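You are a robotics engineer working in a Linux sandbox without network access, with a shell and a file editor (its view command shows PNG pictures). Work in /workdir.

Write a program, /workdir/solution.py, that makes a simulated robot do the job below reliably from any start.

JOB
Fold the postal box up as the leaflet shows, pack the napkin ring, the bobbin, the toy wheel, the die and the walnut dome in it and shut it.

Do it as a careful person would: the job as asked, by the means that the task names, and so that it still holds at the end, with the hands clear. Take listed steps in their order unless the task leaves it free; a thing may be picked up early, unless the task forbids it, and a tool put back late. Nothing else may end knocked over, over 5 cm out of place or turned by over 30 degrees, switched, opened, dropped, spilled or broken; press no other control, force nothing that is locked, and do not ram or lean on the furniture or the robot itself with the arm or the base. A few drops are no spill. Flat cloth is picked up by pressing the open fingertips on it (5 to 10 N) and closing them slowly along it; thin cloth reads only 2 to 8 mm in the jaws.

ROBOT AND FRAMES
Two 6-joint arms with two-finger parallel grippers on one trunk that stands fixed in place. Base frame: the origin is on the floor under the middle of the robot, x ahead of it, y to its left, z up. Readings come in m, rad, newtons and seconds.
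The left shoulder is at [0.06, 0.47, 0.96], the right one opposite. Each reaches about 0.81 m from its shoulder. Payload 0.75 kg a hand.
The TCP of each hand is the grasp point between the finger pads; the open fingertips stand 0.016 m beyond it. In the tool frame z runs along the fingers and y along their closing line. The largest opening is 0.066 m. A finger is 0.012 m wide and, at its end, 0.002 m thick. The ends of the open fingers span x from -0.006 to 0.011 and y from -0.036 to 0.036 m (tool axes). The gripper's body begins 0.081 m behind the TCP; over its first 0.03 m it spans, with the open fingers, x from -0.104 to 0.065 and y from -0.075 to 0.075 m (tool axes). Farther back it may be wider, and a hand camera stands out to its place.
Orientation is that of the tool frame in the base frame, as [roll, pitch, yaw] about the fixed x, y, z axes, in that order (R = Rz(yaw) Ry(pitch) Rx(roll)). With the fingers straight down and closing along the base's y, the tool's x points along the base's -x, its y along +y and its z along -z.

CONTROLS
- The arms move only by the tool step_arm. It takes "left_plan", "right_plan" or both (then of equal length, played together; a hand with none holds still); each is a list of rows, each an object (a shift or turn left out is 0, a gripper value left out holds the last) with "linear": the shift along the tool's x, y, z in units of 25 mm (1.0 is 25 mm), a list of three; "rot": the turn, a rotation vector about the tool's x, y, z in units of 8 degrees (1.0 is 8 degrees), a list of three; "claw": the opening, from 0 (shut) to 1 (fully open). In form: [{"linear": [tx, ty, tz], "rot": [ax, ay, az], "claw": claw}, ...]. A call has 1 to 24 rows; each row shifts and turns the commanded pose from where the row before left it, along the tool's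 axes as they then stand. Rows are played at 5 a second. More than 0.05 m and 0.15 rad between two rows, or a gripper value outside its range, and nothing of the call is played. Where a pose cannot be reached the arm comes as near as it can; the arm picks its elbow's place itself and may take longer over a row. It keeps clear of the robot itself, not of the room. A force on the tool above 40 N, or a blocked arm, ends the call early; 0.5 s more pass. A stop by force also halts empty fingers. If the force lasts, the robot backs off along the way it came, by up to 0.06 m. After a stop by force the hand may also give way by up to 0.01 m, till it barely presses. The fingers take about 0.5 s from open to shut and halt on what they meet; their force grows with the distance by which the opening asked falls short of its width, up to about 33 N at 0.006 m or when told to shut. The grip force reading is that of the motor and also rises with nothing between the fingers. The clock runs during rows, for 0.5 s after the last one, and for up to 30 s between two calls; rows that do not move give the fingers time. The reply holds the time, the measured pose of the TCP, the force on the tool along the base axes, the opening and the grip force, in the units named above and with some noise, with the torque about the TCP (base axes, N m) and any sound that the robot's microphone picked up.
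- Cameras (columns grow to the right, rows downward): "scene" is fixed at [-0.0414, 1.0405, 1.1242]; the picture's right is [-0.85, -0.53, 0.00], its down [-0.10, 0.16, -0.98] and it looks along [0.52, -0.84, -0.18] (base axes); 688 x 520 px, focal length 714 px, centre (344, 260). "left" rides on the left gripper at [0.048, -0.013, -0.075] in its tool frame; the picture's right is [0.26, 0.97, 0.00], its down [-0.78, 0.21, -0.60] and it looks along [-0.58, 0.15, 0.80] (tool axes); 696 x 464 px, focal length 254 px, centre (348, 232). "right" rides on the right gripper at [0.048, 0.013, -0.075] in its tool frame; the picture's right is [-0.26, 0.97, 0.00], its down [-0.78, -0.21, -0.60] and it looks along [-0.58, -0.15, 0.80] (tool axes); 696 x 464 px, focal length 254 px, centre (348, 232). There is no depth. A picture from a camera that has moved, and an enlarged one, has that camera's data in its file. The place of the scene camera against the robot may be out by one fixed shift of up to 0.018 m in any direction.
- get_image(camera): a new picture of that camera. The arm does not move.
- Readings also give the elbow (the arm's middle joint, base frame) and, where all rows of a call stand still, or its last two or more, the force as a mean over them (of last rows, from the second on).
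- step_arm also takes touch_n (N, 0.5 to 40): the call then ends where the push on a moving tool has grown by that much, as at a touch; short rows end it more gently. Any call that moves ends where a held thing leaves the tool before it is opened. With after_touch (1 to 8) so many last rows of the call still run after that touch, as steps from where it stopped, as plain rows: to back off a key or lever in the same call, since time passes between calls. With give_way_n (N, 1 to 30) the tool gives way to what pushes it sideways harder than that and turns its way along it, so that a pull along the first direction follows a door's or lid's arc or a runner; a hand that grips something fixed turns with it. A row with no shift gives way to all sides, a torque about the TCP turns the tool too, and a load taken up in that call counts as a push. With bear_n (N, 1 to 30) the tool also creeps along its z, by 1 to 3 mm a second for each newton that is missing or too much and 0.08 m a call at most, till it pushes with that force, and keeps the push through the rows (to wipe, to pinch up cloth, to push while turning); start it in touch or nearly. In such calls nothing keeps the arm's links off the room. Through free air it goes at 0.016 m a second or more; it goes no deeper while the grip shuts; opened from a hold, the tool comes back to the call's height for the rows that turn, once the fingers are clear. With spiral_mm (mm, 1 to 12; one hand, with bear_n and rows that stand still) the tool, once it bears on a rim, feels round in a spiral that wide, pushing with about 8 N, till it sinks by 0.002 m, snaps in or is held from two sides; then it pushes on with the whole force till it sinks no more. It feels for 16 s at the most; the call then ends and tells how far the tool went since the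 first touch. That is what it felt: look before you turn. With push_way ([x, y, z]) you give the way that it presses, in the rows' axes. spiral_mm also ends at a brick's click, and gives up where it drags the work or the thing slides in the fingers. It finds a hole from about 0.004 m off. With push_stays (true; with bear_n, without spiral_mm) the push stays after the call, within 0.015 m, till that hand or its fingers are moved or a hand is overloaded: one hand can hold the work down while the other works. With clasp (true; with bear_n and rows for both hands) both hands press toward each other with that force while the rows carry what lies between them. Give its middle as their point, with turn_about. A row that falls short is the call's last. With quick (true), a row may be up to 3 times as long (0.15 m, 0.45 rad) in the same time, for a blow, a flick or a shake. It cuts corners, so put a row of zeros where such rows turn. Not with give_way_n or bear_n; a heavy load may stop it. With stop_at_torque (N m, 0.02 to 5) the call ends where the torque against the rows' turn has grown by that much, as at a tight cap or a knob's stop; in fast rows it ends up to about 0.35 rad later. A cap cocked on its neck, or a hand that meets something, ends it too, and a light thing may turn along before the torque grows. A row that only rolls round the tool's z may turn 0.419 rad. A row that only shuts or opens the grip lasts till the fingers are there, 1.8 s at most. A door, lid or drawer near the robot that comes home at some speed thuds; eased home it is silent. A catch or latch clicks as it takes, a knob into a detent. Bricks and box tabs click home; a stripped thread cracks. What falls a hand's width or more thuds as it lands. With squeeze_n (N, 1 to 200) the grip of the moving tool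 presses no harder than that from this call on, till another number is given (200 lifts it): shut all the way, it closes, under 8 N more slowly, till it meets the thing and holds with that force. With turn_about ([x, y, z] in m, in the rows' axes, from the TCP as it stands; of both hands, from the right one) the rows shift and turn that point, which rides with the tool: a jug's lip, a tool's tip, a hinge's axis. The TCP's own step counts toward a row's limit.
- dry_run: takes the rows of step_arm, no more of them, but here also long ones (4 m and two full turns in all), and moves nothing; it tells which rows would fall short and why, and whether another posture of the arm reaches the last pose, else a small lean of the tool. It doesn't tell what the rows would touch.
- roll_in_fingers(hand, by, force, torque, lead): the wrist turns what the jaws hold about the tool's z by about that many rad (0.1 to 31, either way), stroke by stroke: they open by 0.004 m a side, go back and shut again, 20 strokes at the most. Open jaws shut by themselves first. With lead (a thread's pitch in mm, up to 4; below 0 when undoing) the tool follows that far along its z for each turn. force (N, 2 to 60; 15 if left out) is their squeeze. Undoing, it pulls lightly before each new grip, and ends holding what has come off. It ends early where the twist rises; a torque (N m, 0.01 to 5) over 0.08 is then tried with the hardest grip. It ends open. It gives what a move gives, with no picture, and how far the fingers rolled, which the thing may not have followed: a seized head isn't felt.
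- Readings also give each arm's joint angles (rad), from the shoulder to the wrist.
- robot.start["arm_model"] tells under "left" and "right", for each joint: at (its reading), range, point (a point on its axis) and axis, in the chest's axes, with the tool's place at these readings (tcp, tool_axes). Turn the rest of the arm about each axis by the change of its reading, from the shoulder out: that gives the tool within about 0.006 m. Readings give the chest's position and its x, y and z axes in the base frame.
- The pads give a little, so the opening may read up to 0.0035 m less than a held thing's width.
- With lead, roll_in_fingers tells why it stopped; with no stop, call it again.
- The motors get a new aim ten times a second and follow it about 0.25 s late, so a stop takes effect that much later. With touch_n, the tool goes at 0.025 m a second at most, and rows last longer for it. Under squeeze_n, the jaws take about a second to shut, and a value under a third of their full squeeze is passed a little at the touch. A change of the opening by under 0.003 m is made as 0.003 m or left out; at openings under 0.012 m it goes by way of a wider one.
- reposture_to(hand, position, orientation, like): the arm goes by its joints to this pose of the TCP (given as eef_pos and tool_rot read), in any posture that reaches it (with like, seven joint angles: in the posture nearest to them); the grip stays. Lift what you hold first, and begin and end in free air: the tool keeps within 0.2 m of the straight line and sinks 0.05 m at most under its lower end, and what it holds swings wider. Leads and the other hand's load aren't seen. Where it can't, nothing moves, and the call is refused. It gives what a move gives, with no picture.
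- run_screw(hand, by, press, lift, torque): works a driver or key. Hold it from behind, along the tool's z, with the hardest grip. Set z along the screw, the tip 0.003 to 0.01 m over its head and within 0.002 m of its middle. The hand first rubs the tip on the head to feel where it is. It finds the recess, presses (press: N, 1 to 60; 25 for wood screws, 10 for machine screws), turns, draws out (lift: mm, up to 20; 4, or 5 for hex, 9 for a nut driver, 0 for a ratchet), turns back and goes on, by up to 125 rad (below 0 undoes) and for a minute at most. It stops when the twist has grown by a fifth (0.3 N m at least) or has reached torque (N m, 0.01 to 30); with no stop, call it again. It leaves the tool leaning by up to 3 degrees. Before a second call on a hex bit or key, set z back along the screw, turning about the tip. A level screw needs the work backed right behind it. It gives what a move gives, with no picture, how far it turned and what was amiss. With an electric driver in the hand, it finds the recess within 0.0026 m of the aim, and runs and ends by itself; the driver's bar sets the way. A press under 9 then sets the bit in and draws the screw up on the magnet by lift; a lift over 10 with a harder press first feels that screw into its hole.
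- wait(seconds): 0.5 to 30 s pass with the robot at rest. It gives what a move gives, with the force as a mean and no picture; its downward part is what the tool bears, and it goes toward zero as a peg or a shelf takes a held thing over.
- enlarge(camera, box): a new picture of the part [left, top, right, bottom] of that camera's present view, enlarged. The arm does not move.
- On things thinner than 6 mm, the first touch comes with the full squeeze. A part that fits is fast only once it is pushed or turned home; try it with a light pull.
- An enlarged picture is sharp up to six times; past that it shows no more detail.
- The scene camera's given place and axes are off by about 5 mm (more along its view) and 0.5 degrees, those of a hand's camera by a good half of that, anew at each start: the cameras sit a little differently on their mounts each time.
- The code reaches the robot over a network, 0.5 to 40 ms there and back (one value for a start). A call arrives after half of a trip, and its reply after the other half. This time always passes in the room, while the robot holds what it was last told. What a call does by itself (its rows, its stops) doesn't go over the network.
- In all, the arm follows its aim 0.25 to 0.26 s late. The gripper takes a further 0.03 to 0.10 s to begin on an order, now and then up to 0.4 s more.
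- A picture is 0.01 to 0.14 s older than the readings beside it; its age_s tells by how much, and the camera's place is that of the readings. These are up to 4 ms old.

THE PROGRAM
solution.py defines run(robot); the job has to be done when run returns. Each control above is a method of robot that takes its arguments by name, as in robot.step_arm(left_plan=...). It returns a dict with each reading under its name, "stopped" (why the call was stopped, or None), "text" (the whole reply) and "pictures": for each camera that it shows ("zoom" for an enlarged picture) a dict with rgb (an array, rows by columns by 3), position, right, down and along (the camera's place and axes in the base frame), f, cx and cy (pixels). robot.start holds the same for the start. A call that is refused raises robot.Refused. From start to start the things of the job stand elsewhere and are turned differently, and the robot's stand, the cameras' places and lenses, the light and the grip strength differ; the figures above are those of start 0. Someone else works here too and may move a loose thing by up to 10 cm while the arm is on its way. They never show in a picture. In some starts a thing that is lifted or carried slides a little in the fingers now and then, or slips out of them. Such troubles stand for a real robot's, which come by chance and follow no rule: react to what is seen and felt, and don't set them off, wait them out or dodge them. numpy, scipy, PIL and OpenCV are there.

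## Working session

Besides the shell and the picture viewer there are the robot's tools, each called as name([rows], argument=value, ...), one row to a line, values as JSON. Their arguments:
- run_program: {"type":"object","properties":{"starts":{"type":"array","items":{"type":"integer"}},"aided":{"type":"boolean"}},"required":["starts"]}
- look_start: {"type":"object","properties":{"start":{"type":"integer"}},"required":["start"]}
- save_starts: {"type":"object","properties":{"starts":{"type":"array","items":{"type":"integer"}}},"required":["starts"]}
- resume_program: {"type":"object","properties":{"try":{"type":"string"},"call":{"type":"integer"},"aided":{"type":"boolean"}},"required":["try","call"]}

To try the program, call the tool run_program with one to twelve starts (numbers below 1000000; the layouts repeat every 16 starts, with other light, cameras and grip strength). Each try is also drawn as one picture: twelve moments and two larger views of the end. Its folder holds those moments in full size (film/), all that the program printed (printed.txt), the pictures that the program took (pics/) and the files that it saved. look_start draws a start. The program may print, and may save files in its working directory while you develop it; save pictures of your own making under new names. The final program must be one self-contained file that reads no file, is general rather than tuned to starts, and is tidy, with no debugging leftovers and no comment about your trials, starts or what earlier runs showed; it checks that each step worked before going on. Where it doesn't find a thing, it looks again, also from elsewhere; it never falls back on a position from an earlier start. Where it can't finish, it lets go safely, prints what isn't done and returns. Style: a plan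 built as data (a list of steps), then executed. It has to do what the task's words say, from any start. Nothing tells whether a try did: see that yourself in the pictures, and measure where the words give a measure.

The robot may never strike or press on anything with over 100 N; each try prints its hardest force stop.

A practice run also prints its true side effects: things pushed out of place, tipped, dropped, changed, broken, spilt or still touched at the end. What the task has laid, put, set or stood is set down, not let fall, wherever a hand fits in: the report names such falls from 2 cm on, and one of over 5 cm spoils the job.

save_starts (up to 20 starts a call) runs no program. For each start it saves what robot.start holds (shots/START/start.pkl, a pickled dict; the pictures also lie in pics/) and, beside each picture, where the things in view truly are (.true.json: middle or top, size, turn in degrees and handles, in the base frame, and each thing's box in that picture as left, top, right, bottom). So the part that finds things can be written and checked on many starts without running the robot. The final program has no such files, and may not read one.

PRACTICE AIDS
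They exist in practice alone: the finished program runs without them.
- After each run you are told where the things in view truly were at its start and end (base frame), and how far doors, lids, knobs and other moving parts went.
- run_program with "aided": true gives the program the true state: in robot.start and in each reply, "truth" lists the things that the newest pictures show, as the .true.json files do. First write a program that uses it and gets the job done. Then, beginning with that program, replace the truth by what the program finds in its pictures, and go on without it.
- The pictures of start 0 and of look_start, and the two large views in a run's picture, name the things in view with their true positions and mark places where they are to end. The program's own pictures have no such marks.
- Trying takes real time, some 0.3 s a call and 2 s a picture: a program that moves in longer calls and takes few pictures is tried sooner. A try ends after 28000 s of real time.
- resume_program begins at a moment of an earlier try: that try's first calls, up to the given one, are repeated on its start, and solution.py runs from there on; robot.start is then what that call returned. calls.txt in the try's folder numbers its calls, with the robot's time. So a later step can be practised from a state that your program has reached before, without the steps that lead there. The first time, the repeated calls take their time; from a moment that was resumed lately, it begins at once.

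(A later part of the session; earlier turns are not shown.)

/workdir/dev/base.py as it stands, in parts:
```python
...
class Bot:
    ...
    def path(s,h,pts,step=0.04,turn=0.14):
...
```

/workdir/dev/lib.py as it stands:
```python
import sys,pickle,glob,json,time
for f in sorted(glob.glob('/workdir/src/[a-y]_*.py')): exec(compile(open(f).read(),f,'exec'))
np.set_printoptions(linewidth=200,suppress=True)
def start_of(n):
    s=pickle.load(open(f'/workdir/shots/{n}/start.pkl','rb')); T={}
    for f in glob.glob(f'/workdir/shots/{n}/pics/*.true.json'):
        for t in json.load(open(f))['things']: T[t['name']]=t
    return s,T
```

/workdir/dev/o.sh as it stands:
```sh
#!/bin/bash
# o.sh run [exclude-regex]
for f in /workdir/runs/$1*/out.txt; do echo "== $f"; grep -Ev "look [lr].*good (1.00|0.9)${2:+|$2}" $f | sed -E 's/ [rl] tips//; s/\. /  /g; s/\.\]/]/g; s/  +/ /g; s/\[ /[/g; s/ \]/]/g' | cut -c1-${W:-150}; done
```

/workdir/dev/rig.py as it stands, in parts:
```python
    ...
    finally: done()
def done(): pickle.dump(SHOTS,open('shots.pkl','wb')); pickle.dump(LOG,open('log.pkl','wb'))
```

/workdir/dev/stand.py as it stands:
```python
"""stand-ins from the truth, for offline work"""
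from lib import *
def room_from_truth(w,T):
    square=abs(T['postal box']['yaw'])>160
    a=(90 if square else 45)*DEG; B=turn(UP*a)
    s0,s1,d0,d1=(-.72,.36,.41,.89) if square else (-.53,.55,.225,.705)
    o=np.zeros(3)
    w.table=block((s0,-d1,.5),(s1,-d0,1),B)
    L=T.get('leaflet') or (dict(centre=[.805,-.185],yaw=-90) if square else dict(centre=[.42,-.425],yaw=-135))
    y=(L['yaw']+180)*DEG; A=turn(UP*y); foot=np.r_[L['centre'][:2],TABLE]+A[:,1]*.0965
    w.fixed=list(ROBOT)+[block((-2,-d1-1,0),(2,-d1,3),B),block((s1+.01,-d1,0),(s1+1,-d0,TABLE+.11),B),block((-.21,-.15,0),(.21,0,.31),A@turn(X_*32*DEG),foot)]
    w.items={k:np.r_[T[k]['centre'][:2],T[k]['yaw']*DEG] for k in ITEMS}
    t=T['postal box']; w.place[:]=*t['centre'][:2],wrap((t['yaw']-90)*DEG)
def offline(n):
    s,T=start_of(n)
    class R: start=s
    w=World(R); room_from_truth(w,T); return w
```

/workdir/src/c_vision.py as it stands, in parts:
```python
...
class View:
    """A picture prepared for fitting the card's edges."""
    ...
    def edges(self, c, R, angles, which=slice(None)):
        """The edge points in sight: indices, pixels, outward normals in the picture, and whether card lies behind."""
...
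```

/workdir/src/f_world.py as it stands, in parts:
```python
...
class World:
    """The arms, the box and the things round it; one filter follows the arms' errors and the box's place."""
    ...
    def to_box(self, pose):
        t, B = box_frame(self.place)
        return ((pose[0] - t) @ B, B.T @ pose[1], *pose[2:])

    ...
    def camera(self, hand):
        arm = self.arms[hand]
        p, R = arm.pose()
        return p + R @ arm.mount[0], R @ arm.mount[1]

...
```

run_program(starts=[1,2,5,6,7,8], aided=true)

```text
start 1: the program ran to its end; ended at 849 s after 467 calls; force stops 3, the hardest at 44 N; side effects: none; picture: runs/086_start1/film.png
truly, at the start (base frame, m): postal box middle [0.262, -0.194, 0.741], turned 120.0 degrees; napkin ring middle [0.415, 0.015, 0.754], turned -128.0 degrees; postal box inside top [0.26, -0.195, 0.743], turned 120.0 degrees; bobbin middle [0.496, 0.049, 0.756], turned -125.0 degrees; toy wheel middle [0.463, -0.054, 0.75], turned -127.0 degrees; die middle [0.575, -0.016, 0.755], turned -102.0 degrees; walnut dome middle [0.571, -0.095, 0.754], turned -138.0 degrees; postal box front wall middle [0.356, -0.141, 0.741], turned to -0.0 degrees (shut 90.0, open 0.0); postal box left front ear middle [0.408, -0.229, 0.741], turned to -0.0 degrees (shut 90.0, open 0.0); postal box wall top middle [0.377, -0.129, 0.741], turned to -0.0 degrees (shut 90.0, open 0.0); postal box inner wall middle [0.399, -0.116, 0.741], turned to 0.0 degrees (shut 90.0, open 0.0); leaflet middle [0.423, -0.413, 0.873], turned -132.0 degrees; postal box left side middle [0.313, -0.284, 0.741], turned to 0.0 degrees (shut 90.0, open 0.0); postal box right front ear middle [0.306, -0.05, 0.741], turned to -0.0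 degrees (shut 90.0, open 0.0); postal box right side middle [0.21, -0.105, 0.741], turned to 0.0 degrees (shut 90.0, open 0.0); postal box left back ear middle [0.219, -0.337, 0.741], turned to 0.0 degrees (shut 90.0, open 0.0)
truly, at the end (base frame, m): postal box middle [0.393, -0.101, 0.741], turned 122.0 degrees; napkin ring middle [0.649, -0.133, 0.754], turned -171.0 degrees; postal box inside top [0.391, -0.102, 0.743], turned 122.0 degrees; bobbin middle [0.663, -0.203, 0.756], turned -155.0 degrees; toy wheel middle [0.541, 0.125, 0.75], turned -82.0 degrees; die middle [0.591, 0.062, 0.755], turned -107.0 degrees; walnut dome middle [0.55, -0.176, 0.754], turned 177.0 degrees; postal box left front ear middle [0.498, -0.104, 0.766], turned to 78.8 degrees (shut 90.0, open 0.0); postal box front wall middle [0.485, -0.044, 0.742], turned to 0.1 degrees (shut 90.0, open 0.0); postal box left side middle [0.437, -0.173, 0.763], turned to 82.6 degrees (shut 90.0, open 0.0); postal box right front ear middle [0.438, -0.006, 0.765], turned to 78.9 degrees (shut 90.0, open 0.0); postal box wall top middle [0.506, -0.031, 0.742], turned to -0.3 degrees (shut 90.0, open 0.0); postal box inner wall middle [0.527, -0.018, 0.742], turned to 0.3 degrees (shut 90.0, open 0.0); postal box right back ear middle [0.275, -0.098, 0.764], turned to 50.7 degrees (shut 90.0, open 0.0); postal box right side middle [0.349, -0.03, 0.763], turned to 85.7 degrees (shut 90.0, open 0.0); postal box right lid wing middle [0.161, -0.134, 0.742], turned to 0.2 degrees (shut 90.0, open 0.0)
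truly, parts that move: postal box front wall turns from 90 (shut) to 0 (open) degrees: -0 at the start, -3 to 0.4 on the way, 0.1 at the end; postal box left front ear turns from 90 (shut) to 0 (open) degrees: -0 at the start, -21.6 to 153.3 on the way, 78.8 at the end; postal box wall top turns from 90 (shut) to 0 (open) degrees: -0 at the start, -0.5 to 0.7 on the way, -0.3 at the end; postal box inner wall turns from 90 (shut) to 0 (open) degrees: 0 at the start, 0 to 1.8 on the way, 0.3 at the end; postal box left side turns from 90 (shut) to 0 (open) degrees: 0 at the start, 0 to 146.8 on the way, 82.6 at the end; postal box right front ear turns from 90 (shut) to 0 (open) degrees: -0 at the start, -19.6 to 152.5 on the way, 78.9 at the end; postal box right side turns from 90 (shut) to 0 (open) degrees: 0 at the start, 0 to 145.6 on the way, 85.7 at the end; postal box left back ear turns from 90 (shut) to 0 (open) degrees: 0 at the start, -21.8 to 0.4 on the way, -10.4 at the end

start 2: the program ran to its end; ended at 786 s after 429 calls; force stops 1, the hardest at 46 N; side effects: none; picture: runs/086_start2/film.png
truly, at the start (base frame, m): postal box middle [0.293, -0.206, 0.741], turned 138.0 degrees; napkin ring middle [0.449, 0.036, 0.754], turned -128.0 degrees; postal box inside top [0.292, -0.207, 0.743], turned 138.0 degrees; bobbin middle [0.49, 0.09, 0.756], turned -117.0 degrees; toy wheel middle [0.46, -0.045, 0.75], turned -143.0 degrees; die middle [0.545, -0.037, 0.755], turned -132.0 degrees; walnut dome middle [0.59, -0.097, 0.754], turned -157.0 degrees; leaflet middle [0.411, -0.426, 0.873], turned -135.0 degrees; postal box left side middle [0.369, -0.275, 0.741], turned to 0.0 degrees (shut 90.0, open 0.0); postal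 box left front ear middle [0.444, -0.194, 0.741], turned to -0.0 degrees (shut 90.0, open 0.0); postal box right front ear middle [0.292, -0.055, 0.741], turned to -0.0 degrees (shut 90.0, open 0.0); postal box left back ear middle [0.296, -0.355, 0.741], turned to 0.0 degrees (shut 90.0, open 0.0); postal box inner wall middle [0.4, -0.089, 0.741], turned to 0.0 degrees (shut 90.0, open 0.0); postal box wall top middle [0.383, -0.107, 0.741], turned to 0.0 degrees (shut 90.0, open 0.0); postal box front wall middle [0.366, -0.126, 0.741], turned to -0.0 degrees (shut 90.0, open 0.0); postal box back wall middle [0.22, -0.286, 0.741], turned to -0.0 degrees (shut 90.0, open 0.0)
truly, at the end (base frame, m): postal box middle [0.369, -0.173, 0.742], turned 130.0 degrees; napkin ring middle [0.574, 0.012, 0.754], turned -116.0 degrees; postal box inside top [0.368, -0.174, 0.743], turned 130.0 degrees; bobbin middle [0.56, -0.203, 0.756], turned 153.0 degrees; toy wheel middle [0.627, -0.162, 0.75], turned -158.0 degrees; die middle [0.7, -0.204, 0.755], turned 178.0 degrees; walnut dome middle [0.643, -0.091, 0.754], turned -123.0 degrees; postal box right front ear middle [0.399, -0.073, 0.766], turned to 80.9 degrees (shut 90.0, open 0.0); postal box inner wall middle [0.49, -0.071, 0.741], turned to 0.1 degrees (shut 90.0, open 0.0); postal box wall top middle [0.471, -0.087, 0.742], turned to 0.0 degrees (shut 90.0, open 0.0); postal box front wall middle [0.452, -0.103, 0.742], turned to -0.1 degrees (shut 90.0, open 0.0); postal box left front ear middle [0.473, -0.16, 0.766], turned to 79.3 degrees (shut 90.0, open 0.0); postal box right side middle [0.315, -0.109, 0.763], turned to 83.4 degrees (shut 90.0, open 0.0); postal box left side middle [0.423, -0.237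, 0.763], turned to 84.3 degrees (shut 90.0, open 0.0); postal box left back ear middle [0.344, -0.31, 0.762], turned to -12.4 degrees (shut 90.0, open 0.0); postal box back wall middle [0.286, -0.243, 0.741], turned to 0.0 degrees (shut 90.0, open 0.0)
truly, parts that move: postal box left side turns from 90 (shut) to 0 (open) degrees: 0 at the start, 0 to 149.7 on the way, 84.3 at the end; postal box left front ear turns from 90 (shut) to 0 (open) degrees: -0 at the start, -29.8 to 153.7 on the way, 79.3 at the end; postal box right front ear turns from 90 (shut) to 0 (open) degrees: -0 at the start, -27.7 to 156.7 on the way, 80.9 at the end; postal box left back ear turns from 90 (shut) to 0 (open) degrees: 0 at the start, -30.1 to 0.4 on the way, -12.4 at the end; postal box inner wall turns from 90 (shut) to 0 (open) degrees: 0 at the start, 0 to 2 on the way, 0.1 at the end; postal box wall top turns from 90 (shut) to 0 (open) degrees: 0 at the start, -0.1 to 1 on the way, 0 at the end; postal box front wall turns from 90 (shut) to 0 (open) degrees: -0 at the start, -2.8 to 0.5 on the way, -0.1 at the end; postal box back wall turns from 90 (shut) to 0 (open) degrees: -0 at the start, -0.8 to 0.3 on the way, 0 at the end

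start 5: the program ran to its end; ended at 1045 s after 595 calls; force stops 5, the hardest at 47 N; side effects: none; picture: runs/086_start5/film.png
truly, at the start (base frame, m): postal box middle [0.314, -0.273, 0.741], turned 130.0 degrees; napkin ring middle [0.455, 0.01, 0.754], turned -165.0 degrees; postal box inside top [0.312, -0.274, 0.743], turned 130.0 degrees; bobbin middle [0.572, -0.046, 0.756], turned -160.0 degrees; toy wheel middle [0.501, -0.078, 0.75], turned -154.0 degrees; die middle [0.609, -0.084, 0.755], turned -137.0 degrees; walnut dome middle [0.552, -0.155, 0.754], turned -124.0 degrees; leaflet middle [0.445, -0.469, 0.873], turned -135.0 degrees; postal box left front ear middle [0.464, -0.281, 0.741], turned to -0.0 degrees (shut 90.0, open 0.0); postal box left side middle [0.38, -0.352, 0.741], turned to 0.0 degrees (shut 90.0, open 0.0); postal box front wall middle [0.397, -0.203, 0.741], turned to -0.0 degrees (shut 90.0, open 0.0); postal box wall top middle [0.416, -0.187, 0.741], turned to 0.0 degrees (shut 90.0, open 0.0); postal box inner wall middle [0.435, -0.172, 0.741], turned to 0.0 degrees (shut 90.0, open 0.0); postal box left back ear middle [0.297, -0.421, 0.741], turned to 0.0 degrees (shut 90.0, open 0.0); postal box right front ear middle [0.332, -0.123, 0.741], turned to -0.0 degrees (shut 90.0, open 0.0); postal box back wall middle [0.23, -0.342, 0.741], turned to -0.0 degrees (shut 90.0, open 0.0)
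truly, at the end (base frame, m): postal box middle [0.425, -0.063, 0.741], turned 142.0 degrees; napkin ring middle [0.486, 0.09, 0.754], turned -165.0 degrees; postal box inside top [0.424, -0.064, 0.743], turned 142.0 degrees; bobbin middle [0.544, 0.04, 0.756], turned -130.0 degrees; toy wheel middle [0.574, -0.223, 0.75], turned 176.0 degrees; die middle [0.609, -0.084, 0.755], turned -137.0 degrees; walnut dome middle [0.591, -0.145, 0.754], turned -115.0 degrees; postal box right lid wing middle [0.219, -0.174, 0.742], turned to 0.6 degrees (shut 90.0, open 0.0); postal box right back ear middle [0.327, -0.095, 0.763], turned to 84.6 degrees (shut 90.0, open 0.0); postal box lid middle [0.295, -0.229, 0.741], turned to 0.0 degrees (shut 90.0, open 0.0); postal box back wall middle [0.358, -0.148, 0.741], turned to -0.0 degrees (shut 90.0, open 0.0); postal box lid flap middle [0.234, -0.307, 0.742], turned to 0.1 degrees (shut 90.0, open 0.0); postal box left back ear middle [0.417, -0.168, 0.763], turned to 78.6 degrees (shut 90.0, open 0.0); postal box right side middle [0.361, -0.012, 0.763], turned to 88.6 degrees (shut 90.0, open 0.0); postal box left lid wing middle [0.367, -0.289, 0.742], turned to 0.2 degrees (shut 90.0, open 0.0); postal box left side middle [0.49, -0.114, 0.763], turned to 88.7 degrees (shut 90.0, open 0.0)
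truly, parts that move: postal box left front ear turns from 90 (shut) to 0 (open) degrees: -0 at the start, -26.7 to 157.3 on the way, 89.5 at the end; postal box left side turns from 90 (shut) to 0 (open) degrees: 0 at the start, 0 to 147.6 on the way, 88.7 at the end; postal box front wall turns from 90 (shut) to 0 (open) degrees: -0 at the start, -2.8 to 90.8 on the way, 89.4 at the end; postal box wall top turns from 90 (shut) to 0 (open) degrees: 0 at the start, -0.3 to 81.4 on the way, 79.6 at the end; postal box inner wall turns from 90 (shut) to 0 (open) degrees: 0 at the start, 0 to 126.3 on the way, 99.3 at the end; postal box left back ear turns from 90 (shut) to 0 (open) degrees: 0 at the start, -27 to 155 on the way, 78.6 at the end; postal box right front ear turns from 90 (shut) to 0 (open) degrees: -0 at the start, -24.8 to 157.7 on the way, 89.5 at the end; postal box back wall turns from 90 (shut) to 0 (open) degrees: -0 at the start, -1.1 to 2.2 on the way, -0 at the end

start 6: the program ran to its end; ended at 1071 s after 597 calls; force stops 2, the hardest at 40 N; side effects: none; picture: runs/086_start6/film.png
truly, at the start (base frame, m): postal box middle [0.271, -0.194, 0.741], turned 127.0 degrees; napkin ring middle [0.447, -0.059, 0.754], turned -137.0 degrees; postal box inside top [0.27, -0.195, 0.743], turned 127.0 degrees; bobbin middle [0.453, 0.067, 0.756], turned -118.0 degrees; toy wheel middle [0.491, -0.11, 0.75], turned -134.0 degrees; die middle [0.597, -0.049, 0.755], turned -134.0 degrees; walnut dome middle [0.56, -0.086, 0.754], turned -141.0 degrees; leaflet middle [0.42, -0.425, 0.873], turned -135.0 degrees; postal box right front ear middle [0.298, -0.045, 0.741], turned to -0.0 degrees (shut 90.0, open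 0.0); postal box left side middle [0.332, -0.277, 0.741], turned to 0.0 degrees (shut 90.0, open 0.0); postal box left front ear middle [0.421, -0.211, 0.741], turned to -0.0 degrees (shut 90.0, open 0.0); postal box inner wall middle [0.398, -0.1, 0.741], turned to 0.0 degrees (shut 90.0, open 0.0); postal box wall top middle [0.378, -0.114, 0.741], turned to -0.0 degrees (shut 90.0, open 0.0); postal box front wall middle [0.358, -0.129, 0.741], turned to -0.0 degrees (shut 90.0, open 0.0); postal box left back ear middle [0.246, -0.34, 0.741], turned to 0.0 degrees (shut 90.0, open 0.0); postal box back wall middle [0.184, -0.258, 0.741], turned to -0.0 degrees (shut 90.0, open 0.0)
truly, at the end (base frame, m): postal box middle [0.299, -0.196, 0.742], turned 126.0 degrees; napkin ring middle [0.582, -0.201, 0.754], turned -168.0 degrees; postal box inside top [0.298, -0.197, 0.743], turned 126.0 degrees; bobbin middle [0.535, 0.135, 0.756], turned -103.0 degrees; toy wheel middle [0.624, -0.127, 0.75], turned -148.0 degrees; die middle [0.6, 0.084, 0.755], turned -92.0 degrees; walnut dome middle [0.668, -0.198, 0.754], turned -155.0 degrees; postal box inner wall middle [0.388, -0.132, 0.798], turned to 0.1 degrees (shut 90.0, open 0.0); postal box right front ear middle [0.337, -0.1, 0.765], turned to 82.2 degrees (shut 90.0, open 0.0); postal box wall top middle [0.394, -0.128, 0.774], turned to 63.9 degrees (shut 90.0, open 0.0); postal box front wall middle [0.382, -0.137, 0.756], turned to 43.1 degrees (shut 90.0, open 0.0); postal box right side middle [0.251, -0.129, 0.763], turned to 86.1 degrees (shut 90.0, open 0.0); postal box left front ear middle [0.402, -0.191, 0.765], turned to 82.2 degrees (shut 90.0, open 0.0); postal box right back ear middle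 [0.194, -0.199, 0.765], turned to 80.5 degrees (shut 90.0, open 0.0); postal box left back ear middle [0.262, -0.295, 0.765], turned to 80.8 degrees (shut 90.0, open 0.0); postal box back wall middle [0.211, -0.259, 0.742], turned to -0.0 degrees (shut 90.0, open 0.0)
truly, parts that move: postal box right front ear turns from 90 (shut) to 0 (open) degrees: -0 at the start, -25.6 to 154.7 on the way, 82.2 at the end; postal box left side turns from 90 (shut) to 0 (open) degrees: 0 at the start, 0 to 151 on the way, 86 at the end; postal box left front ear turns from 90 (shut) to 0 (open) degrees: -0 at the start, -34.1 to 153.5 on the way, 82.2 at the end; postal box inner wall turns from 90 (shut) to 0 (open) degrees: 0 at the start, -1.3 to 14.8 on the way, 0.1 at the end; postal box wall top turns from 90 (shut) to 0 (open) degrees: -0 at the start, -0.3 to 122.3 on the way, 63.9 at the end; postal box front wall turns from 90 (shut) to 0 (open) degrees: -0 at the start, -3.1 to 84.5 on the way, 43.1 at the end; postal box left back ear turns from 90 (shut) to 0 (open) degrees: 0 at the start, -34.5 to 156.9 on the way, 80.8 at the end; postal box back wall turns from 90 (shut) to 0 (open) degrees: -0 at the start, -2.2 to 3.2 on the way, -0 at the end

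start 7: the program ran to its end; ended at 188 s after 99 calls; force stops 0; side effects: none; picture: runs/086_start7/film.png
truly, at the start (base frame, m): postal box middle [0.28, -0.165, 0.741], turned 139.0 degrees; napkin ring middle [0.421, 0.006, 0.754], turned -135.0 degrees; postal box inside top [0.279, -0.166, 0.743], turned 139.0 degrees; bobbin middle [0.448, 0.064, 0.756], turned -142.0 degrees; toy wheel middle [0.487, -0.058, 0.75], turned -165.0 degrees; die middle [0.577, 0.027, 0.755], turned -85.0 degrees; walnut dome middle [0.567, -0.173, 0.754], turned -126.0 degrees; postal box right front ear middle [0.274, -0.014, 0.741], turned to -0.0 degrees (shut 90.0, open 0.0); postal box inner wall middle [0.383, -0.045, 0.741], turned to 0.0 degrees (shut 90.0, open 0.0); postal box wall top middle [0.367, -0.064, 0.741], turned to 0.0 degrees (shut 90.0, open 0.0); leaflet middle [0.421, -0.421, 0.873], turned -134.0 degrees; postal box front wall middle [0.35, -0.083, 0.741], turned to -0.0 degrees (shut 90.0, open 0.0); postal box left side middle [0.358, -0.232, 0.741], turned to 0.0 degrees (shut 90.0, open 0.0); postal box left back ear middle [0.288, -0.314, 0.741], turned to 0.0 degrees (shut 90.0, open 0.0); postal box right side middle [0.202, -0.098, 0.741], turned to 0.0 degrees (shut 90.0, open 0.0); postal box left front ear middle [0.43, -0.148, 0.741], turned to -0.0 degrees (shut 90.0, open 0.0)
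truly, at the end (base frame, m): postal box middle [0.316, -0.183, 0.741], turned 138.0 degrees; napkin ring middle [0.53, 0.14, 0.754], turned -105.0 degrees; postal box inside top [0.315, -0.185, 0.743], turned 138.0 degrees; bobbin middle [0.439, 0.065, 0.756], turned -139.0 degrees; toy wheel middle [0.535, -0.087, 0.75], turned -180.0 degrees; die middle [0.577, 0.027, 0.755], turned -85.0 degrees; walnut dome middle [0.567, -0.173, 0.754], turned -126.0 degrees; postal box left front ear middle [0.467, -0.171, 0.742], turned to -0.0 degrees (shut 90.0, open 0.0); postal box inner wall middle [0.423, -0.067, 0.742], turned to -0.0 degrees (shut 90.0, open 0.0); postal box wall top middle [0.406, -0.085, 0.742], turned to -0.0 degrees (shut 90.0, open 0.0); postal box front wall middle [0.389, -0.104, 0.742], turned to 0.2 degrees (shut 90.0, open 0.0); postal box left side middle [0.392, -0.253, 0.742], turned to 0.3 degrees (shut 90.0, open 0.0); postal box right front ear middle [0.315, -0.033, 0.742], turned to -0.0 degrees (shut 90.0, open 0.0); postal box right side middle [0.24, -0.114, 0.742], turned to 0.2 degrees (shut 90.0, open 0.0); postal box left back ear middle [0.32, -0.332, 0.742], turned to 0.3 degrees (shut 90.0, open 0.0); leaflet middle [0.421, -0.421, 0.873], turned -134.0 degrees
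truly, parts that move: postal box right front ear turns from 90 (shut) to 0 (open) degrees: -0 at the start, -0 to -0 on the way, -0 at the end; postal box inner wall turns from 90 (shut) to 0 (open) degrees: 0 at the start, 0 to 0 on the way, -0 at the end; postal box wall top turns from 90 (shut) to 0 (open) degrees: 0 at the start, 0 to 0 on the way, -0 at the end; postal box front wall turns from 90 (shut) to 0 (open) degrees: -0 at the start, -0 to 0.2 on the way, 0.2 at the end; postal box left side turns from 90 (shut) to 0 (open) degrees: 0 at the start, 0 to 0.3 on the way, 0.3 at the end; postal box left back ear turns from 90 (shut) to 0 (open) degrees: 0 at the start, 0 to 0.3 on the way, 0.3 at the end; postal box right side turns from 90 (shut) to 0 (open) degrees: 0 at the start, 0 to 0.2 on the way, 0.2 at the end; postal box left front ear turns from 90 (shut) to 0 (open) degrees: -0 at the start, -0 to -0 on the way, -0 at the end

start 8: the program ran to its end; ended at 235 s after 121 calls; force stops 0; side effects: none; picture: runs/086_start8/film.png
truly, at the start (base frame, m): postal box middle [0.265, -0.175, 0.741], turned 138.0 degrees; napkin ring middle [0.471, -0.032, 0.754], turned -155.0 degrees; postal box inside top [0.264, -0.176, 0.743], turned 138.0 degrees; bobbin middle [0.555, 0.063, 0.756], turned -162.0 degrees; toy wheel middle [0.509, -0.136, 0.75], turned -169.0 degrees; die middle [0.579, -0.002, 0.755], turned -113.0 degrees; walnut dome middle [0.568, -0.097, 0.754], turned -155.0 degrees; leaflet middle [0.44, -0.408, 0.873], turned -136.0 degrees; postal box left side middle [0.342, -0.244, 0.741], turned to 0.0 degrees (shut 90.0, open 0.0); postal box left front ear middle [0.415, -0.161, 0.741], turned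 to -0.0 degrees (shut 90.0, open 0.0); postal box left back ear middle [0.27, -0.324, 0.741], turned to 0.0 degrees (shut 90.0, open 0.0); postal box right front ear middle [0.261, -0.024, 0.741], turned to -0.0 degrees (shut 90.0, open 0.0); postal box inner wall middle [0.369, -0.057, 0.741], turned to 0.0 degrees (shut 90.0, open 0.0); postal box wall top middle [0.353, -0.076, 0.741], turned to 0.0 degrees (shut 90.0, open 0.0); postal box front wall middle [0.337, -0.094, 0.741], turned to -0.0 degrees (shut 90.0, open 0.0); postal box back wall middle [0.193, -0.256, 0.741], turned to -0.0 degrees (shut 90.0, open 0.0)
truly, at the end (base frame, m): postal box middle [0.357, -0.15, 0.741], turned 140.0 degrees; napkin ring middle [0.534, 0.135, 0.754], turned -125.0 degrees; postal box inside top [0.356, -0.152, 0.743], turned 140.0 degrees; bobbin middle [0.555, 0.063, 0.756], turned -162.0 degrees; toy wheel middle [0.56, -0.176, 0.75], turned 172.0 degrees; die middle [0.579, -0.002, 0.755], turned -113.0 degrees; walnut dome middle [0.568, -0.097, 0.754], turned -155.0 degrees; postal box back wall middle [0.287, -0.233, 0.742], turned to 0.0 degrees (shut 90.0, open 0.0); postal box left side middle [0.435, -0.217, 0.742], turned to 0.3 degrees (shut 90.0, open 0.0); postal box right side middle [0.278, -0.084, 0.742], turned to 0.1 degrees (shut 90.0, open 0.0); postal box left back ear middle [0.366, -0.299, 0.742], turned to 0.6 degrees (shut 90.0, open 0.0); postal box front wall middle [0.427, -0.068, 0.742], turned to 0.1 degrees (shut 90.0, open 0.0); postal box right back ear middle [0.209, -0.166, 0.742], turned to 0.4 degrees (shut 90.0, open 0.0); postal box wall top middle [0.443, -0.049, 0.742], turned to -0.0 degrees (shut 90.0, open 0.0); postal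 box left front ear middle [0.507, -0.133, 0.742], turned to 0.1 degrees (shut 90.0, open 0.0); postal box right front ear middle [0.349, 0.0, 0.742], turned to 0.2 degrees (shut 90.0, open 0.0)
truly, parts that move: postal box left side turns from 90 (shut) to 0 (open) degrees: 0 at the start, 0 to 0.3 on the way, 0.3 at the end; postal box left front ear turns from 90 (shut) to 0 (open) degrees: -0 at the start, -0 to 0.1 on the way, 0.1 at the end; postal box left back ear turns from 90 (shut) to 0 (open) degrees: 0 at the start, 0 to 0.6 on the way, 0.6 at the end; postal box right front ear turns from 90 (shut) to 0 (open) degrees: -0 at the start, -0 to 0.2 on the way, 0.2 at the end; postal box inner wall turns from 90 (shut) to 0 (open) degrees: 0 at the start, 0 to 0 on the way, -0 at the end; postal box wall top turns from 90 (shut) to 0 (open) degrees: 0 at the start, 0 to 0 on the way, -0 at the end; postal box front wall turns from 90 (shut) to 0 (open) degrees: -0 at the start, -0 to 0.1 on the way, 0.1 at the end; postal box back wall turns from 90 (shut) to 0 (open) degrees: -0 at the start, -0 to 0.1 on the way, 0 at the end
```

```bash
cd /workdir; for s in 1 2 5 6 7 8; do echo "=== $s"; grep -E "MARK|Trying|STOP|LOST|Failed|Error|While" runs/086_start$s/out.txt | cut -c1-170 | sed -E 's/MARK ([0-9]+) [0-9]+s [0-9]+s +(\[[0-9]+\]).*/\1\2/' | tr '\n' ' ' | fold -w 4000; echo; done
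```

```text
=== 1
7[0] 85[1] 106[2]    STOP 135 stopped in row 6 (right hand): the force on the tool passed its limit at 44 N (the readings are from after the stop); th Trying to fold the right side to 84 degrees: the right arm was stopped in row 6 (right hand): the force on the tool passed its limit at 44 N (the readings are from after     STOP 243 stopped in row 6 (right hand): the force on the tool passed its limit at 42 N (the readings are from after the stop); th Trying to fold the right side to 84 degrees: the right arm was stopped in row 6 (right hand): the force on the tool passed its limit at 42 N (the readings are from after  249[3] 281[4] 303[5]    STOP 334 stopped in row 7 (right hand): the force on the tool passed its limit at 43 N (the readings are from after the stop); th Trying to fold the left side to 84 degrees: the right arm was stopped in row 7 (right hand): the force on the tool passed its limit at 43 N (the readings are from after t 340[6] 388[7] 412[8] Trying to turn the right back ear in: the left arm fell short. While letting go: out of the right arm's reach. Trying to turn the right back ear in: the left arm fell short. While letting go: out of the right arm's reach. 
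=== 2
7[0] 112[1] 132[2]    STOP 160 stopped in row 7 (right hand): the force on the tool passed its limit at 46 N (the readings are from after the stop); th Trying to fold the right side to 84 degrees: the right arm was stopped in row 7 (right hand): the force on the tool passed its limit at 46 N (the readings are from after  166[3] 231[4]    STOP 247 stopped in row 1 (right hand): the held thing left the tool; the commanded pose is now the measured one 253[5] 289[6] 325[7] 349[8] Trying to turn the right back ear in: the ear is not in the fingers. Trying to turn the right back ear in: the ear is not in the fingers. Trying to turn the right back ear in: the ear is not in the fingers.     raise Failed(f"could not {step.what}") lib.Failed: could not turn the right back ear in 
=== 5
7[0]    STOP 66 stopped in row 6 (right hand): the force on the tool passed its limit at 40 N (the readings are from after the stop); th Trying to fold the right side to 24 degrees: the right arm was stopped in row 6 (right hand): the force on the tool passed its limit at 40 N (the readings are from after  107[1] 128[2]    STOP 141 stopped in row 8 (right hand): the force on the tool passed its limit at 40 N (the readings are from after the stop); th Trying to fold the right side to 84 degrees: the right arm was stopped in row 8 (right hand): the force on the tool passed its limit at 40 N (the readings are from after  164[3] 201[4] 221[5]    STOP 251 stopped in row 7 (right hand): the force on the tool passed its limit at 47 N (the readings are from after the stop); th Trying to fold the left side to 84 degrees: the right arm was stopped in row 7 (right hand): the force on the tool passed its limit at 47 N (the readings are from after t 257[6] 290[7] 313[8] 336[9] 357[10]    STOP 392 stopped in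 row 3 (right hand): the held thing left the tool; the commanded pose is now the measured one 433[11] 433[12]    STOP 473 stopped in row 2 (right hand): the force on the tool passed its limit at 46 N (the readings are from after the stop); th Trying to lock the front wall: the left arm was stopped in row 2 (right hand): the force on the tool passed its limit at 46 N (the readings are from after the stop); the     STOP 513 stopped in row 2 (left hand): the held thing left the tool; the commanded pose is now the measured one    STOP 517 stopped in row 17 (left hand): the held thing left the tool; the commanded pose is now the measured one    STOP 519 stopped in row 2 (left hand): the held thing left the tool; the commanded pose is now the measured one 541[13]    STOP 591 stopped in row 1 (right hand): the force on the tool passed its limit at 40 N (the readings are from after the stop); th Trying to fold the right lid wing to 50 degrees: the right arm was stopped in row 1 (right hand): the force on the tool passed its limit at 40 N (the readings are from af 
=== 6
7[0] Trying to fold the right side to 24 degrees: the bobbin is not in the fingers.    STOP 110 stopped in row 4 (right hand): the force on the tool passed its limit at 40 N (the readings are from after the stop); th Trying to fold the right side to 24 degrees: the right arm was stopped in row 4 (right hand): the force on the tool passed its limit at 40 N (the readings are from after  169[1] 185[2] 219[3] 253[4] 274[5] 311[6]    STOP 327 stopped in row 1 (right hand): the force on the tool passed its limit at 40 N (the readings are from after the stop); th Trying to turn the right front ear in: the left arm was stopped in row 1 (right hand): the force on the tool passed its limit at 40 N (the readings are from after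 the sto 361[7] 384[8] 406[9] 444[10] 488[11] 529[12] Trying to lock the front wall: the finger does not get under the front wall. Trying to lock the front wall: the inner wall does not go over. 
=== 7
7[0] Trying to fold the right side to 24 degrees: the toy wheel is not in the fingers. Trying to fold the right side to 24 degrees: the toy wheel is not in the fingers.    STOP 42 stopped in row 3 (right hand): the held thing left the tool; the commanded pose is now the measured one Trying to fold the right side to 24 degrees: the bobbin is not in the fingers.    STOP 78 stopped in row 2 (right hand): the held thing left the tool; the commanded pose is now the measured one Trying to fold the right side to 24 degrees: the toy wheel is not in the fingers. Trying to fold the right side to 24 degrees: the toy wheel is not in the fingers.    STOP 94 stopped in row 3 (right hand): the held thing left the tool; the commanded pose is now the measured one 
=== 8
7[0] Trying to fold the right side to 24 degrees: the toy wheel is not in the fingers. Trying to fold the right side to 24 degrees: the toy wheel is not in the fingers. Trying to fold the right side to 24 degrees: the napkin ring is not in the fingers.     raise Failed(f"could not {step.what}") lib.Failed: could not fold the right side to 24 degrees 
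```

```bash
cd /workdir; W=170 dev/o.sh 086_start7 'drag' | tail -32; W=170 dev/o.sh 086_start8 'drag' | tail -32
```

```text
 doubt 0.8 49 look r n 281 good 0.72 dx [-2.6 4.3 -0.1] err [4.5 -2.4] 1.1 
 route from [0.083 0.32] 50 -> [0.09 0.361] 46 right cost 0.10 score 0.96 {'most': 44} (1, 0)
 51 look r n 81 good 0.43 dx [-1 -2.2 0.7] err [3.4 -1.8] 0.9 
 T 59 {box: (0.316, -0.183, 48.0, 0)}
 SYNC place
 doubt 0.7 59 look r n 195 good 0.68 dx [-7 6.4 -0.3] err [9.6 0.4] 0.7 
 route from [0.101 0.359] 49 -> [0.25 0.349] 34 right cost 0.00 score 1.30 {'most': 44} (1, 0)
 65 took bobbin: [284.8 62.4 23.2] [284.8 62.4 23.2] lag [-6.3 0.9 -4.9] F [-2 1 8] w 0.0/0.0 sq 8
Trying to fold the right side to 24 degrees: the bobbin is not in the fingers.
 T 71 {bobbin: (0.439, 0.065, 0.756, 0)}
 doubt 0.9 71 look r n 284 good 0.72 dx [-1.3 4.7 -0.2] err [4.2 -2.7] 0.4 
 route from [0.095 0.358] 48 -> [0.07 0.361] 46 right cost 0.16 score 0.98 {'most': 44} (1, 10)
 STOP 78 stopped in row 2 (right hand): the held thing left the tool; the commanded pose is now the measured one
 80 took toy wheel: [222.6 -65.9 24.2] [222.6 -65.9 24.2] lag [-0.3 -0.1 -0.2] F [1 0 0] w 0.0/0.0 sq 18
Trying to fold the right side to 24 degrees: the toy wheel is not in the fingers.
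 T 86 {toy wheel: (0.523, -0.08, 0.75, 0)}
 doubt 0.8 86 look r n 278 good 0.71 dx [-1.5 4.5 0] err [4.1 -2.6] 0.5 
 route from [0.095 0.358] 48 -> [0.07 0.361] 46 right cost 0.16 score 0.98 {'most': 44} (1, 10)
 93 took toy wheel: [228.2 -70.4 21.2] [221.1 -92.7 20.9] lag [-7.8 -5.7 -15] F [-3 3 13] w 23.4/0.0 sq 18
Trying to fold the right side to 24 degrees: the toy wheel is not in the fingers.
 STOP 94 stopped in row 3 (right hand): the held thing left the tool; the commanded pose is now the measured one
Traceback (most recent call last):
 File "/workdir/dev/rig.py", line 109, in go
 OPT['step']=k; OPT['level']=levels.get(k,1); mark(w,k,plan[k].what); carry_out(w,P,plan[k:])
 ~~~~~~~~~^^^^^^^^^^^^^^
 File "/workdir/src/m_run.py", line 42, in carry_out
 world.find_box()
 ~~~~~~~~~~~~~~^^
 File "/workdir/dev/rig.py", line 80, in find_box
 if OPT['fails']>OPT.get('maxfails',2): raise SystemExit
 ^^^^^^^^^^^^^^^^
SystemExit
 T 59 {napkin ring: (0.483, -0.038, 0.754, 0)}
 SYNC place
 doubt 0.9 59 look r n 273 good 0.47 dx [4.5 -0.9 0.8] err [-6.1 -3.2] 1.6 
 route from [0.064 0.311] 48 -> [0.15 0.361] 49 right cost 0.00 score 0.95 {'most': 44} (1, 0)
 65 took napkin ring: [267.4 -74 3.5] [227.2 -72 3.5] lag [0.2 -0.1 3.5] F [1 4 2] w 40.3/0.0 sq 16
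 71 left napkin ring: [428.7 15 78.1] [385.1 -7.6 78] lag [1.6 -1.3 -0.9] F [0 1 -2] w 49.2/49.3 sq 0
 route from [0.064 0.311] 48 -> [0.15 0.361] 49 right cost 0.00 score 0.95 {'most': 44} (1, 0)
 T 75 {napkin ring: (0.534, 0.135, 0.754, 0)}
 75 look r n 99 good 0.44 dx [0.2 2.6 -0.1] err [1.5 -1.4] 1.4 
 T 84 {left back ear: 1, box: (0.356, -0.15, 50.0, 0)}
 SYNC place
 doubt 0.7 84 look r n 236 good 0.59 dx [-9 7.5 -0.7] err [11.4 1.8] -0.0 
 route from [0.155 0.365] 50 -> here right cost 0.00 score 0.76 {'most': 44} (1, 0)
 87 look r n 192 good 0.16 dx [-6.2 -1.8 -1.1] err [9.8 5.4] -1.0 {'right side': (1, 0)}
 91 touch: [0.6 129.3 0.4] [0.9 63.3 3.4] lag [-0.7 -0.8 -2] F [-4 -0 10] w 66.0/66.0 sq 0
 94 down: [1.6 125.1 0.4] [1.2 63.2 3.1] lag [-0.7 0.3 -1.7] F [-2 -0 31] w 62.0/62.2 sq 0
 99 pry 1 52.6: [0.7 109.3 3.2] [0.6 63.4 2.4] lag [0.2 3.7 -0.7] F [4 4 23] w 45.9/46.6 sq 0
 SYNC place
 doubt 2.9 103 look r n 335 good 0.68 dx [-4.3 6.1 1.8] err [7.5 -2] 0.2 {'right side': (-8, 0)}
 route from [0.15 0.364] 50 -> here right cost 0.00 score 0.70 {'most': 44} (1, 0)
 105 look r n 187 good 0.01 dx [-0.4 0.1 -0.2] err [7.4 -1.8] 0.1 {'right side': (0, 0)}
 109 touch: [1.6 128.8 0.9] [1.4 62.9 3.8] lag [-1.4 -0.3 -2.4] F [-4 -2 18] w 66.0/66.0 sq 0
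 112 down: [1.6 125.6 1] [1.3 62.7 3.7] lag [-0 -0.1 -2.3] F [-1 0 31] w 63.0/62.3 sq 0
 117 pry 1 52.6: [1.5 110.7 4] [1.3 64.8 3.2] lag [0.2 3 -1.5] F [1 4 22] w 45.9/46.6 sq 0
 doubt 2.8 121 look r n 343 good 0.72 dx [1.1 -1.2 -0] err [4.9 -2.4] 0.7 {'right side': (-7, 0)}
Traceback (most recent call last):
 File "/workdir/dev/rig.py", line 109, in go
 OPT['step']=k; OPT['level']=levels.get(k,1); mark(w,k,plan[k].what); carry_out(w,P,plan[k:])
 ~~~~~~~~~^^^^^^^^^^^^^^
 File "/workdir/src/m_run.py", line 44, in carry_out
 raise Failed(f"could not {step.what}")
lib.Failed: could not fold the right side to 24 degrees
```

```bash
cd /workdir; for s in 1 2 5 6 7 8; do echo "== $s"; head -14 runs/086_start$s/out.txt | grep -v "^   T\|route" | cut -c1-130; done
```

```text
== 1
left 0.9791666666666666
right 1.0
  doubt 0.7  3 look r n 266 good 1.00 dx [-5.4 -1.   3.7] err [2.2 1.8] 0.8 
  doubt 1.4  7 look l n 283 good 0.76 dx [-9.   2.7 -6.1] err [3.1 3.9] 0.4 
MARK 7 15s 7s  [0] fold the right side to 24 degrees
 15 took napkin ring: r tips [227.2 121.7 8.3] [255.8 92.9 8.5] lag [-0.9 -1.8 -0.7] F [-2. -1. 2.] w 40.6/0.0 sq 17
 21 left napkin ring: r tips [ 365.9 -110.3 73.5] [ 365.7 -159.7 73.2] lag [ 0.9 -1. 4.3] F [-1. 1. -3.] w 49.4/49.6 sq 0
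 27 took toy wheel: r tips [230.5 9.2 5.3] [265. 28.7 5.9] lag [-2.3 -1.7 0.4] F [-0. 0. 2.] w 39.6/0.0 sq 16
 33 left toy wheel: r tips [ 237.3 -150.7 73.8] [ 284.5 -138.6 73.2] lag [0.6 0.8 2.4] F [-1. 0. -3.] w 48.7/48.6 sq 0
== 2
left 1.0
right 0.9375
  doubt 0.7  3 look r n 288 good 1.00 dx [-3.1 -0.6 -3. ] err [ 1.  -0.4] -0.5 
  doubt 1.3  7 look l n 187 good 1.00 dx [-0.1 -1.4  5.5] err [3.  0.3] -1.4 
MARK 7 16s 7s  [0] fold the right side to 24 degrees
 15 took napkin ring: r tips [276.2 32.7 6.2] [297.6 67.3 6.2] lag [-1.4 1.5 0.9] F [-3. -1. 1.] w 40.7/0.0 sq 18
 21 left napkin ring: r tips [ 176.8 -179. 77.5] [ 226.5 -180.8 77.3] lag [-0.5 1.1 -0.3] F [-0. 0. -3.] w 49.7/49.7 sq 0
 26 took toy wheel: r tips [225.9 -30.9 7.5] [246.9 3. 7.6] lag [-2.8 2.2 -1.5] F [-3. -0. 2.] w 39.8/0.0 sq 15
 32 left toy wheel: r tips [ 242.8 -236. 72.7] [ 278.3 -202.5 72.3] lag [0.9 0.3 3.3] F [ 0. 1. -2.] w 48.8/48.8 sq 0
== 5
left 0.9583333333333334
right 0.9791666666666666
  doubt 0.7  3 look r n 277 good 1.00 dx [-1.2  1.5 -4.9] err [ 2.7 -0.4] 0.3 
  doubt 1.4  7 look l n 298 good 1.00 dx [14.  -3.8  0.5] err [ 1.1 -2.6] 0.2 
MARK 7 16s 9s  [0] fold the right side to 24 degrees
 12 took napkin ring: l tips [270.4 133.8 4.1] [307.7 116.2 4. ] lag [ 0.6 -1.1 2.6] F [-0. 0. 2.] w 41.3/0.0 sq 19
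 18 left napkin ring: l tips [347.3 174.5 74.5] [392.5 153. 74.3] lag [-1. -0.7 2.2] F [ 0. 1. -3.] w 50.0/50.3 sq 0
 26 took toy wheel: r tips [252.2 14.4 2.6] [284.9 37.1 2.4] lag [0.7 1.6 3.1] F [-2. 0. 1.] w 39.8/0.0 sq 16
 32 left toy wheel: r tips [ 208.5 -132.2 70.6] [ 257.1 -128.5 70. ] lag [0.7 1.2 5.3] F [-0. 1. -2.] w 48.8/48.8 sq 0
== 6
left 0.875
right 1.0
  doubt 0.7  3 look r n 285 good 1.00 dx [ 0.5 -0.6  3. ] err [-1.5  2.1] 0.6 
  doubt 1.4  7 look l n 218 good 0.99 dx [-0.9  0.9  3.7] err [-2.7  0.1] 1.2 
MARK 7 16s 8s  [0] fold the right side to 24 degrees
 15 took napkin ring: r tips [238.8 8.9 5.6] [205.8 -15.8 5.5] lag [ 0.4 -0.6 1.1] F [1. 0. 3.] w 41.2/0.0 sq 16
 21 left napkin ring: r tips [ 263.8 -170.1 71.8] [ 213.8 -175.9 72.4] lag [0.4 0.4 4.6] F [ 0. 1. -2.] w 50.3/50.2 sq 0
 29 took bobbin: l tips [305.5 93.7 13.8] [305.5 93.7 13.8] lag [ 1.1 -1. 3. ] F [-0. 1. 1.] w 0.0/0.0 sq 4
Trying to fold the right side to 24 degrees: the bobbin is not in the fingers.
== 7
left 0.9166666666666666
right 0.9791666666666666
  SYNC place
  doubt 0.8  3 look r n 271 good 0.66 dx [4.5 6.9 1.9] err [ 2.7 -4.4] 0.8 
  doubt 1.2  7 look l n 183 good 0.97 dx [ 1.7 -7.5  1.1] err [ 1.3 -3.3] 1.1 
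MARK 7 16s 7s  [0] fold the right side to 24 degrees
 14 took napkin ring: l tips [210.8 -13.9 2.1] [234.4 20. 2.5] lag [ 0.3 -2.1 4.4] F [1. 4. 4.] w 41.3/0.0 sq 18
 20 left napkin ring: l tips [390.5 -25.4 72.8] [394.9 24.6 73.2] lag [ 0.2 -1.3 3.6] F [-0. -1. -2.] w 50.2/50.3 sq 0
 28 took toy wheel: r tips [228.3 -83.5 23.2] [228.3 -83.5 23.2] lag [-10.8 -7.1 -17.1] F [-3. 4. 16.] w 0.0/0.0 sq 7
Trying to fold the right side to 24 degrees: the toy wheel is not in the fingers.
== 8
left 0.9166666666666666
right 0.9583333333333334
  SYNC place
  doubt 0.7  3 look r n 273 good 0.63 dx [11.3 12.4  4.1] err [ 3.3 -9.4] 0.9 
  doubt 1.3  7 look l n 192 good 0.99 dx [-3.2 -8.6  0.3] err [ 2.8 -5.2] 0.6 
MARK 7 16s 8s  [0] fold the right side to 24 degrees
 15 took toy wheel: r tips [ 198.8 -159.4 22. ] [ 198.8 -159.4 22. ] lag [ -7.4 1.2 -16.3] F [ 1. 1. 14.] w 0.0/0.0 sq 26
Trying to fold the right side to 24 degrees: the toy wheel is not in the fingers.
  SYNC place
  doubt 0.8  21 look r n 169 good 0.64 dx [-13.    7.5   0.3] err [13.4  4.2] 0.0 
```

```bash
cd /workdir; cat > dev/shots.py <<'E'
"""logged pictures with the state they were taken in"""
from lib import *
from stand import room_from_truth
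_S=pickle.load(open('/workdir/shots/3/start.pkl','rb'))
class _R: start=_S
def shots(pattern):
    for d in sorted(glob.glob(f'/workdir/runs/{pattern}*/')):
        try: L=pickle.load(open(d+'shots.pkl','rb'))
        except Exception: continue
        for s in L: s['dir']=d; s['id']=d.split('/')[-2].replace('_start','.')+f":{s['n']}"; yield s
def shot(i):
    r,n=i.split(':'); return next(s for s in shots(r.replace('.','_start')) if s['id']==i)
def load(s):
    w=World(_R); w.x[:]=s['x']; w.P=s['P'].copy(); w.angles=dict(s['angles']); a=w.arms[s['hand']]
    a.q,a.width,a.mount,a.travel=s['q'],s['width'],s['mount'],s['travel']; a.goal=a.q.copy()
    w.items,w.packed=s.get('items',({},{}))
    return w,dict(s['pic'],rgb=cv2.imread(s['dir']+f"p{s['n']:04d}.png")[...,::-1].copy())
def true_angles(s): return {**s['angles'],**{k[11:]:t['now']*DEG for k,t in s['truth'].items() if 'now' in t and k[11:] in PANELS}}
def overlay(view,c,R,angles,im=None,col=(255,255,0)):
    im=view.pic['rgb'].copy() if im is None else im
    i,px,n,b=view.edges(c,R,angles)
    for p,k in zip(px,b): cv2.circle(im,tuple(map(int,(p*4).round())),4,(255,0,255) if k else col,-1,shift=2)
    return im
def sheet(ims,name,cols=2,scale=1):
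    ims=[cv2.resize(i,None,fx=scale,fy=scale,interpolation=cv2.INTER_AREA) for i in ims]; ims+=[ims[0]*0]*(-len(ims)%cols)
    cv2.imwrite(name,np.vstack([np.hstack(ims[i:i+cols]) for i in range(0,len(ims),cols)])[...,::-1])
def label(im,t): cv2.putText(im,t,(4,22),0,.7,(0,0,0),4); cv2.putText(im,t,(4,22),0,.7,(255,255,255),1); return im
E
cat > /tmp/t.py <<'E'
import sys; sys.path.insert(0,'/workdir/dev')
from shots import *
ims=[]
for i in ('086.7:3','086.8:3'):
    s=shot(i); w,pic=load(s); v=View(pic); f=w.fit(s['hand'],v)
    im=overlay(v,*w.to_box(w.camera(s['hand'])),w.angles,col=(0,255,0)); ims.append(overlay(v,f['c'],f['R'],f['angles'],im))
    print(i,f['x']/np.r_[[MM]*3,[DEG]*3], s['truth']['postal box'])
    ims.append(np.dstack([np.clip(128+v.warmth*600,0,255).astype('u1')*(1-v.robot).astype('u1')]*3))
sheet(ims,'/tmp/a.png')
from collections import Counter
print(Counter((s['id'].split(':')[0],s['tag']) for s in shots('0[678]') if s['tag'] in('measure','spot')))
E
python /tmp/t.py
```

```text
086.7:3 [ 4.76970054  6.54561111  1.86782128  0.57021193 -1.4663383  -1.31375501] {'name': 'postal box', 'centre': [0.28, -0.165, 0.741], 'size': [0.163, 0.173, 0.003], 'yaw': 139.0, 'tilt': 0, 'foot_top_z': [0.74, 0.743]}
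086.8:3 [10.97892237 11.22664395  4.48078936  0.99505289 -1.77639104 -2.74171095] {'name': 'postal box', 'centre': [0.265, -0.175, 0.741], 'size': [0.163, 0.173, 0.003], 'yaw': 138.0, 'tilt': 0, 'foot_top_z': [0.74, 0.743]}
Counter({('086.5', 'measure'): 28, ('086.6', 'measure'): 25, ('085.3', 'measure'): 19, ('086.1', 'measure'): 19, ('086.2', 'measure'): 19, ('069.3', 'measure'): 18, ('083.3', 'measure'): 17, ('065.0', 'measure'): 14, ('084.3', 'measure'): 14, ('082.3', 'measure'): 12, ('085.3', 'spot'): 12, ('071.3', 'measure'): 11, ('080.3', 'measure'): 11, ('067.5', 'measure'): 10, ('083.3', 'spot'): 9, ('086.1', 'spot'): 9, ('086.2', 'spot'): 9, ('086.6', 'spot'): 9, ('086.7', 'spot'): 9, ('086.8', 'measure'): 8, ('067.5', 'spot'): 7, ('086.7', 'measure'): 7, ('086.8', 'spot'): 6, ('064.1', 'measure'): 5, ('067.1', 'spot'): 5, ('086.5', 'spot'): 5, ('066.0', 'measure'): 4, ('067.1', 'measure'): 4, ('069.3', 'spot'): 4, ('072.3', 'measure'): 4, ('065.1', 'measure'): 3, ('068.0', 'measure'): 3, ('084.3', 'spot'): 3, ('080.3', 'spot'): 2, ('082.3', 'spot'): 2, ('073.3', 'measure'): 1, ('075.3', 'measure'): 1, ('078.3', 'measure'): 1, ('079.3', 'measure'): 1})
```

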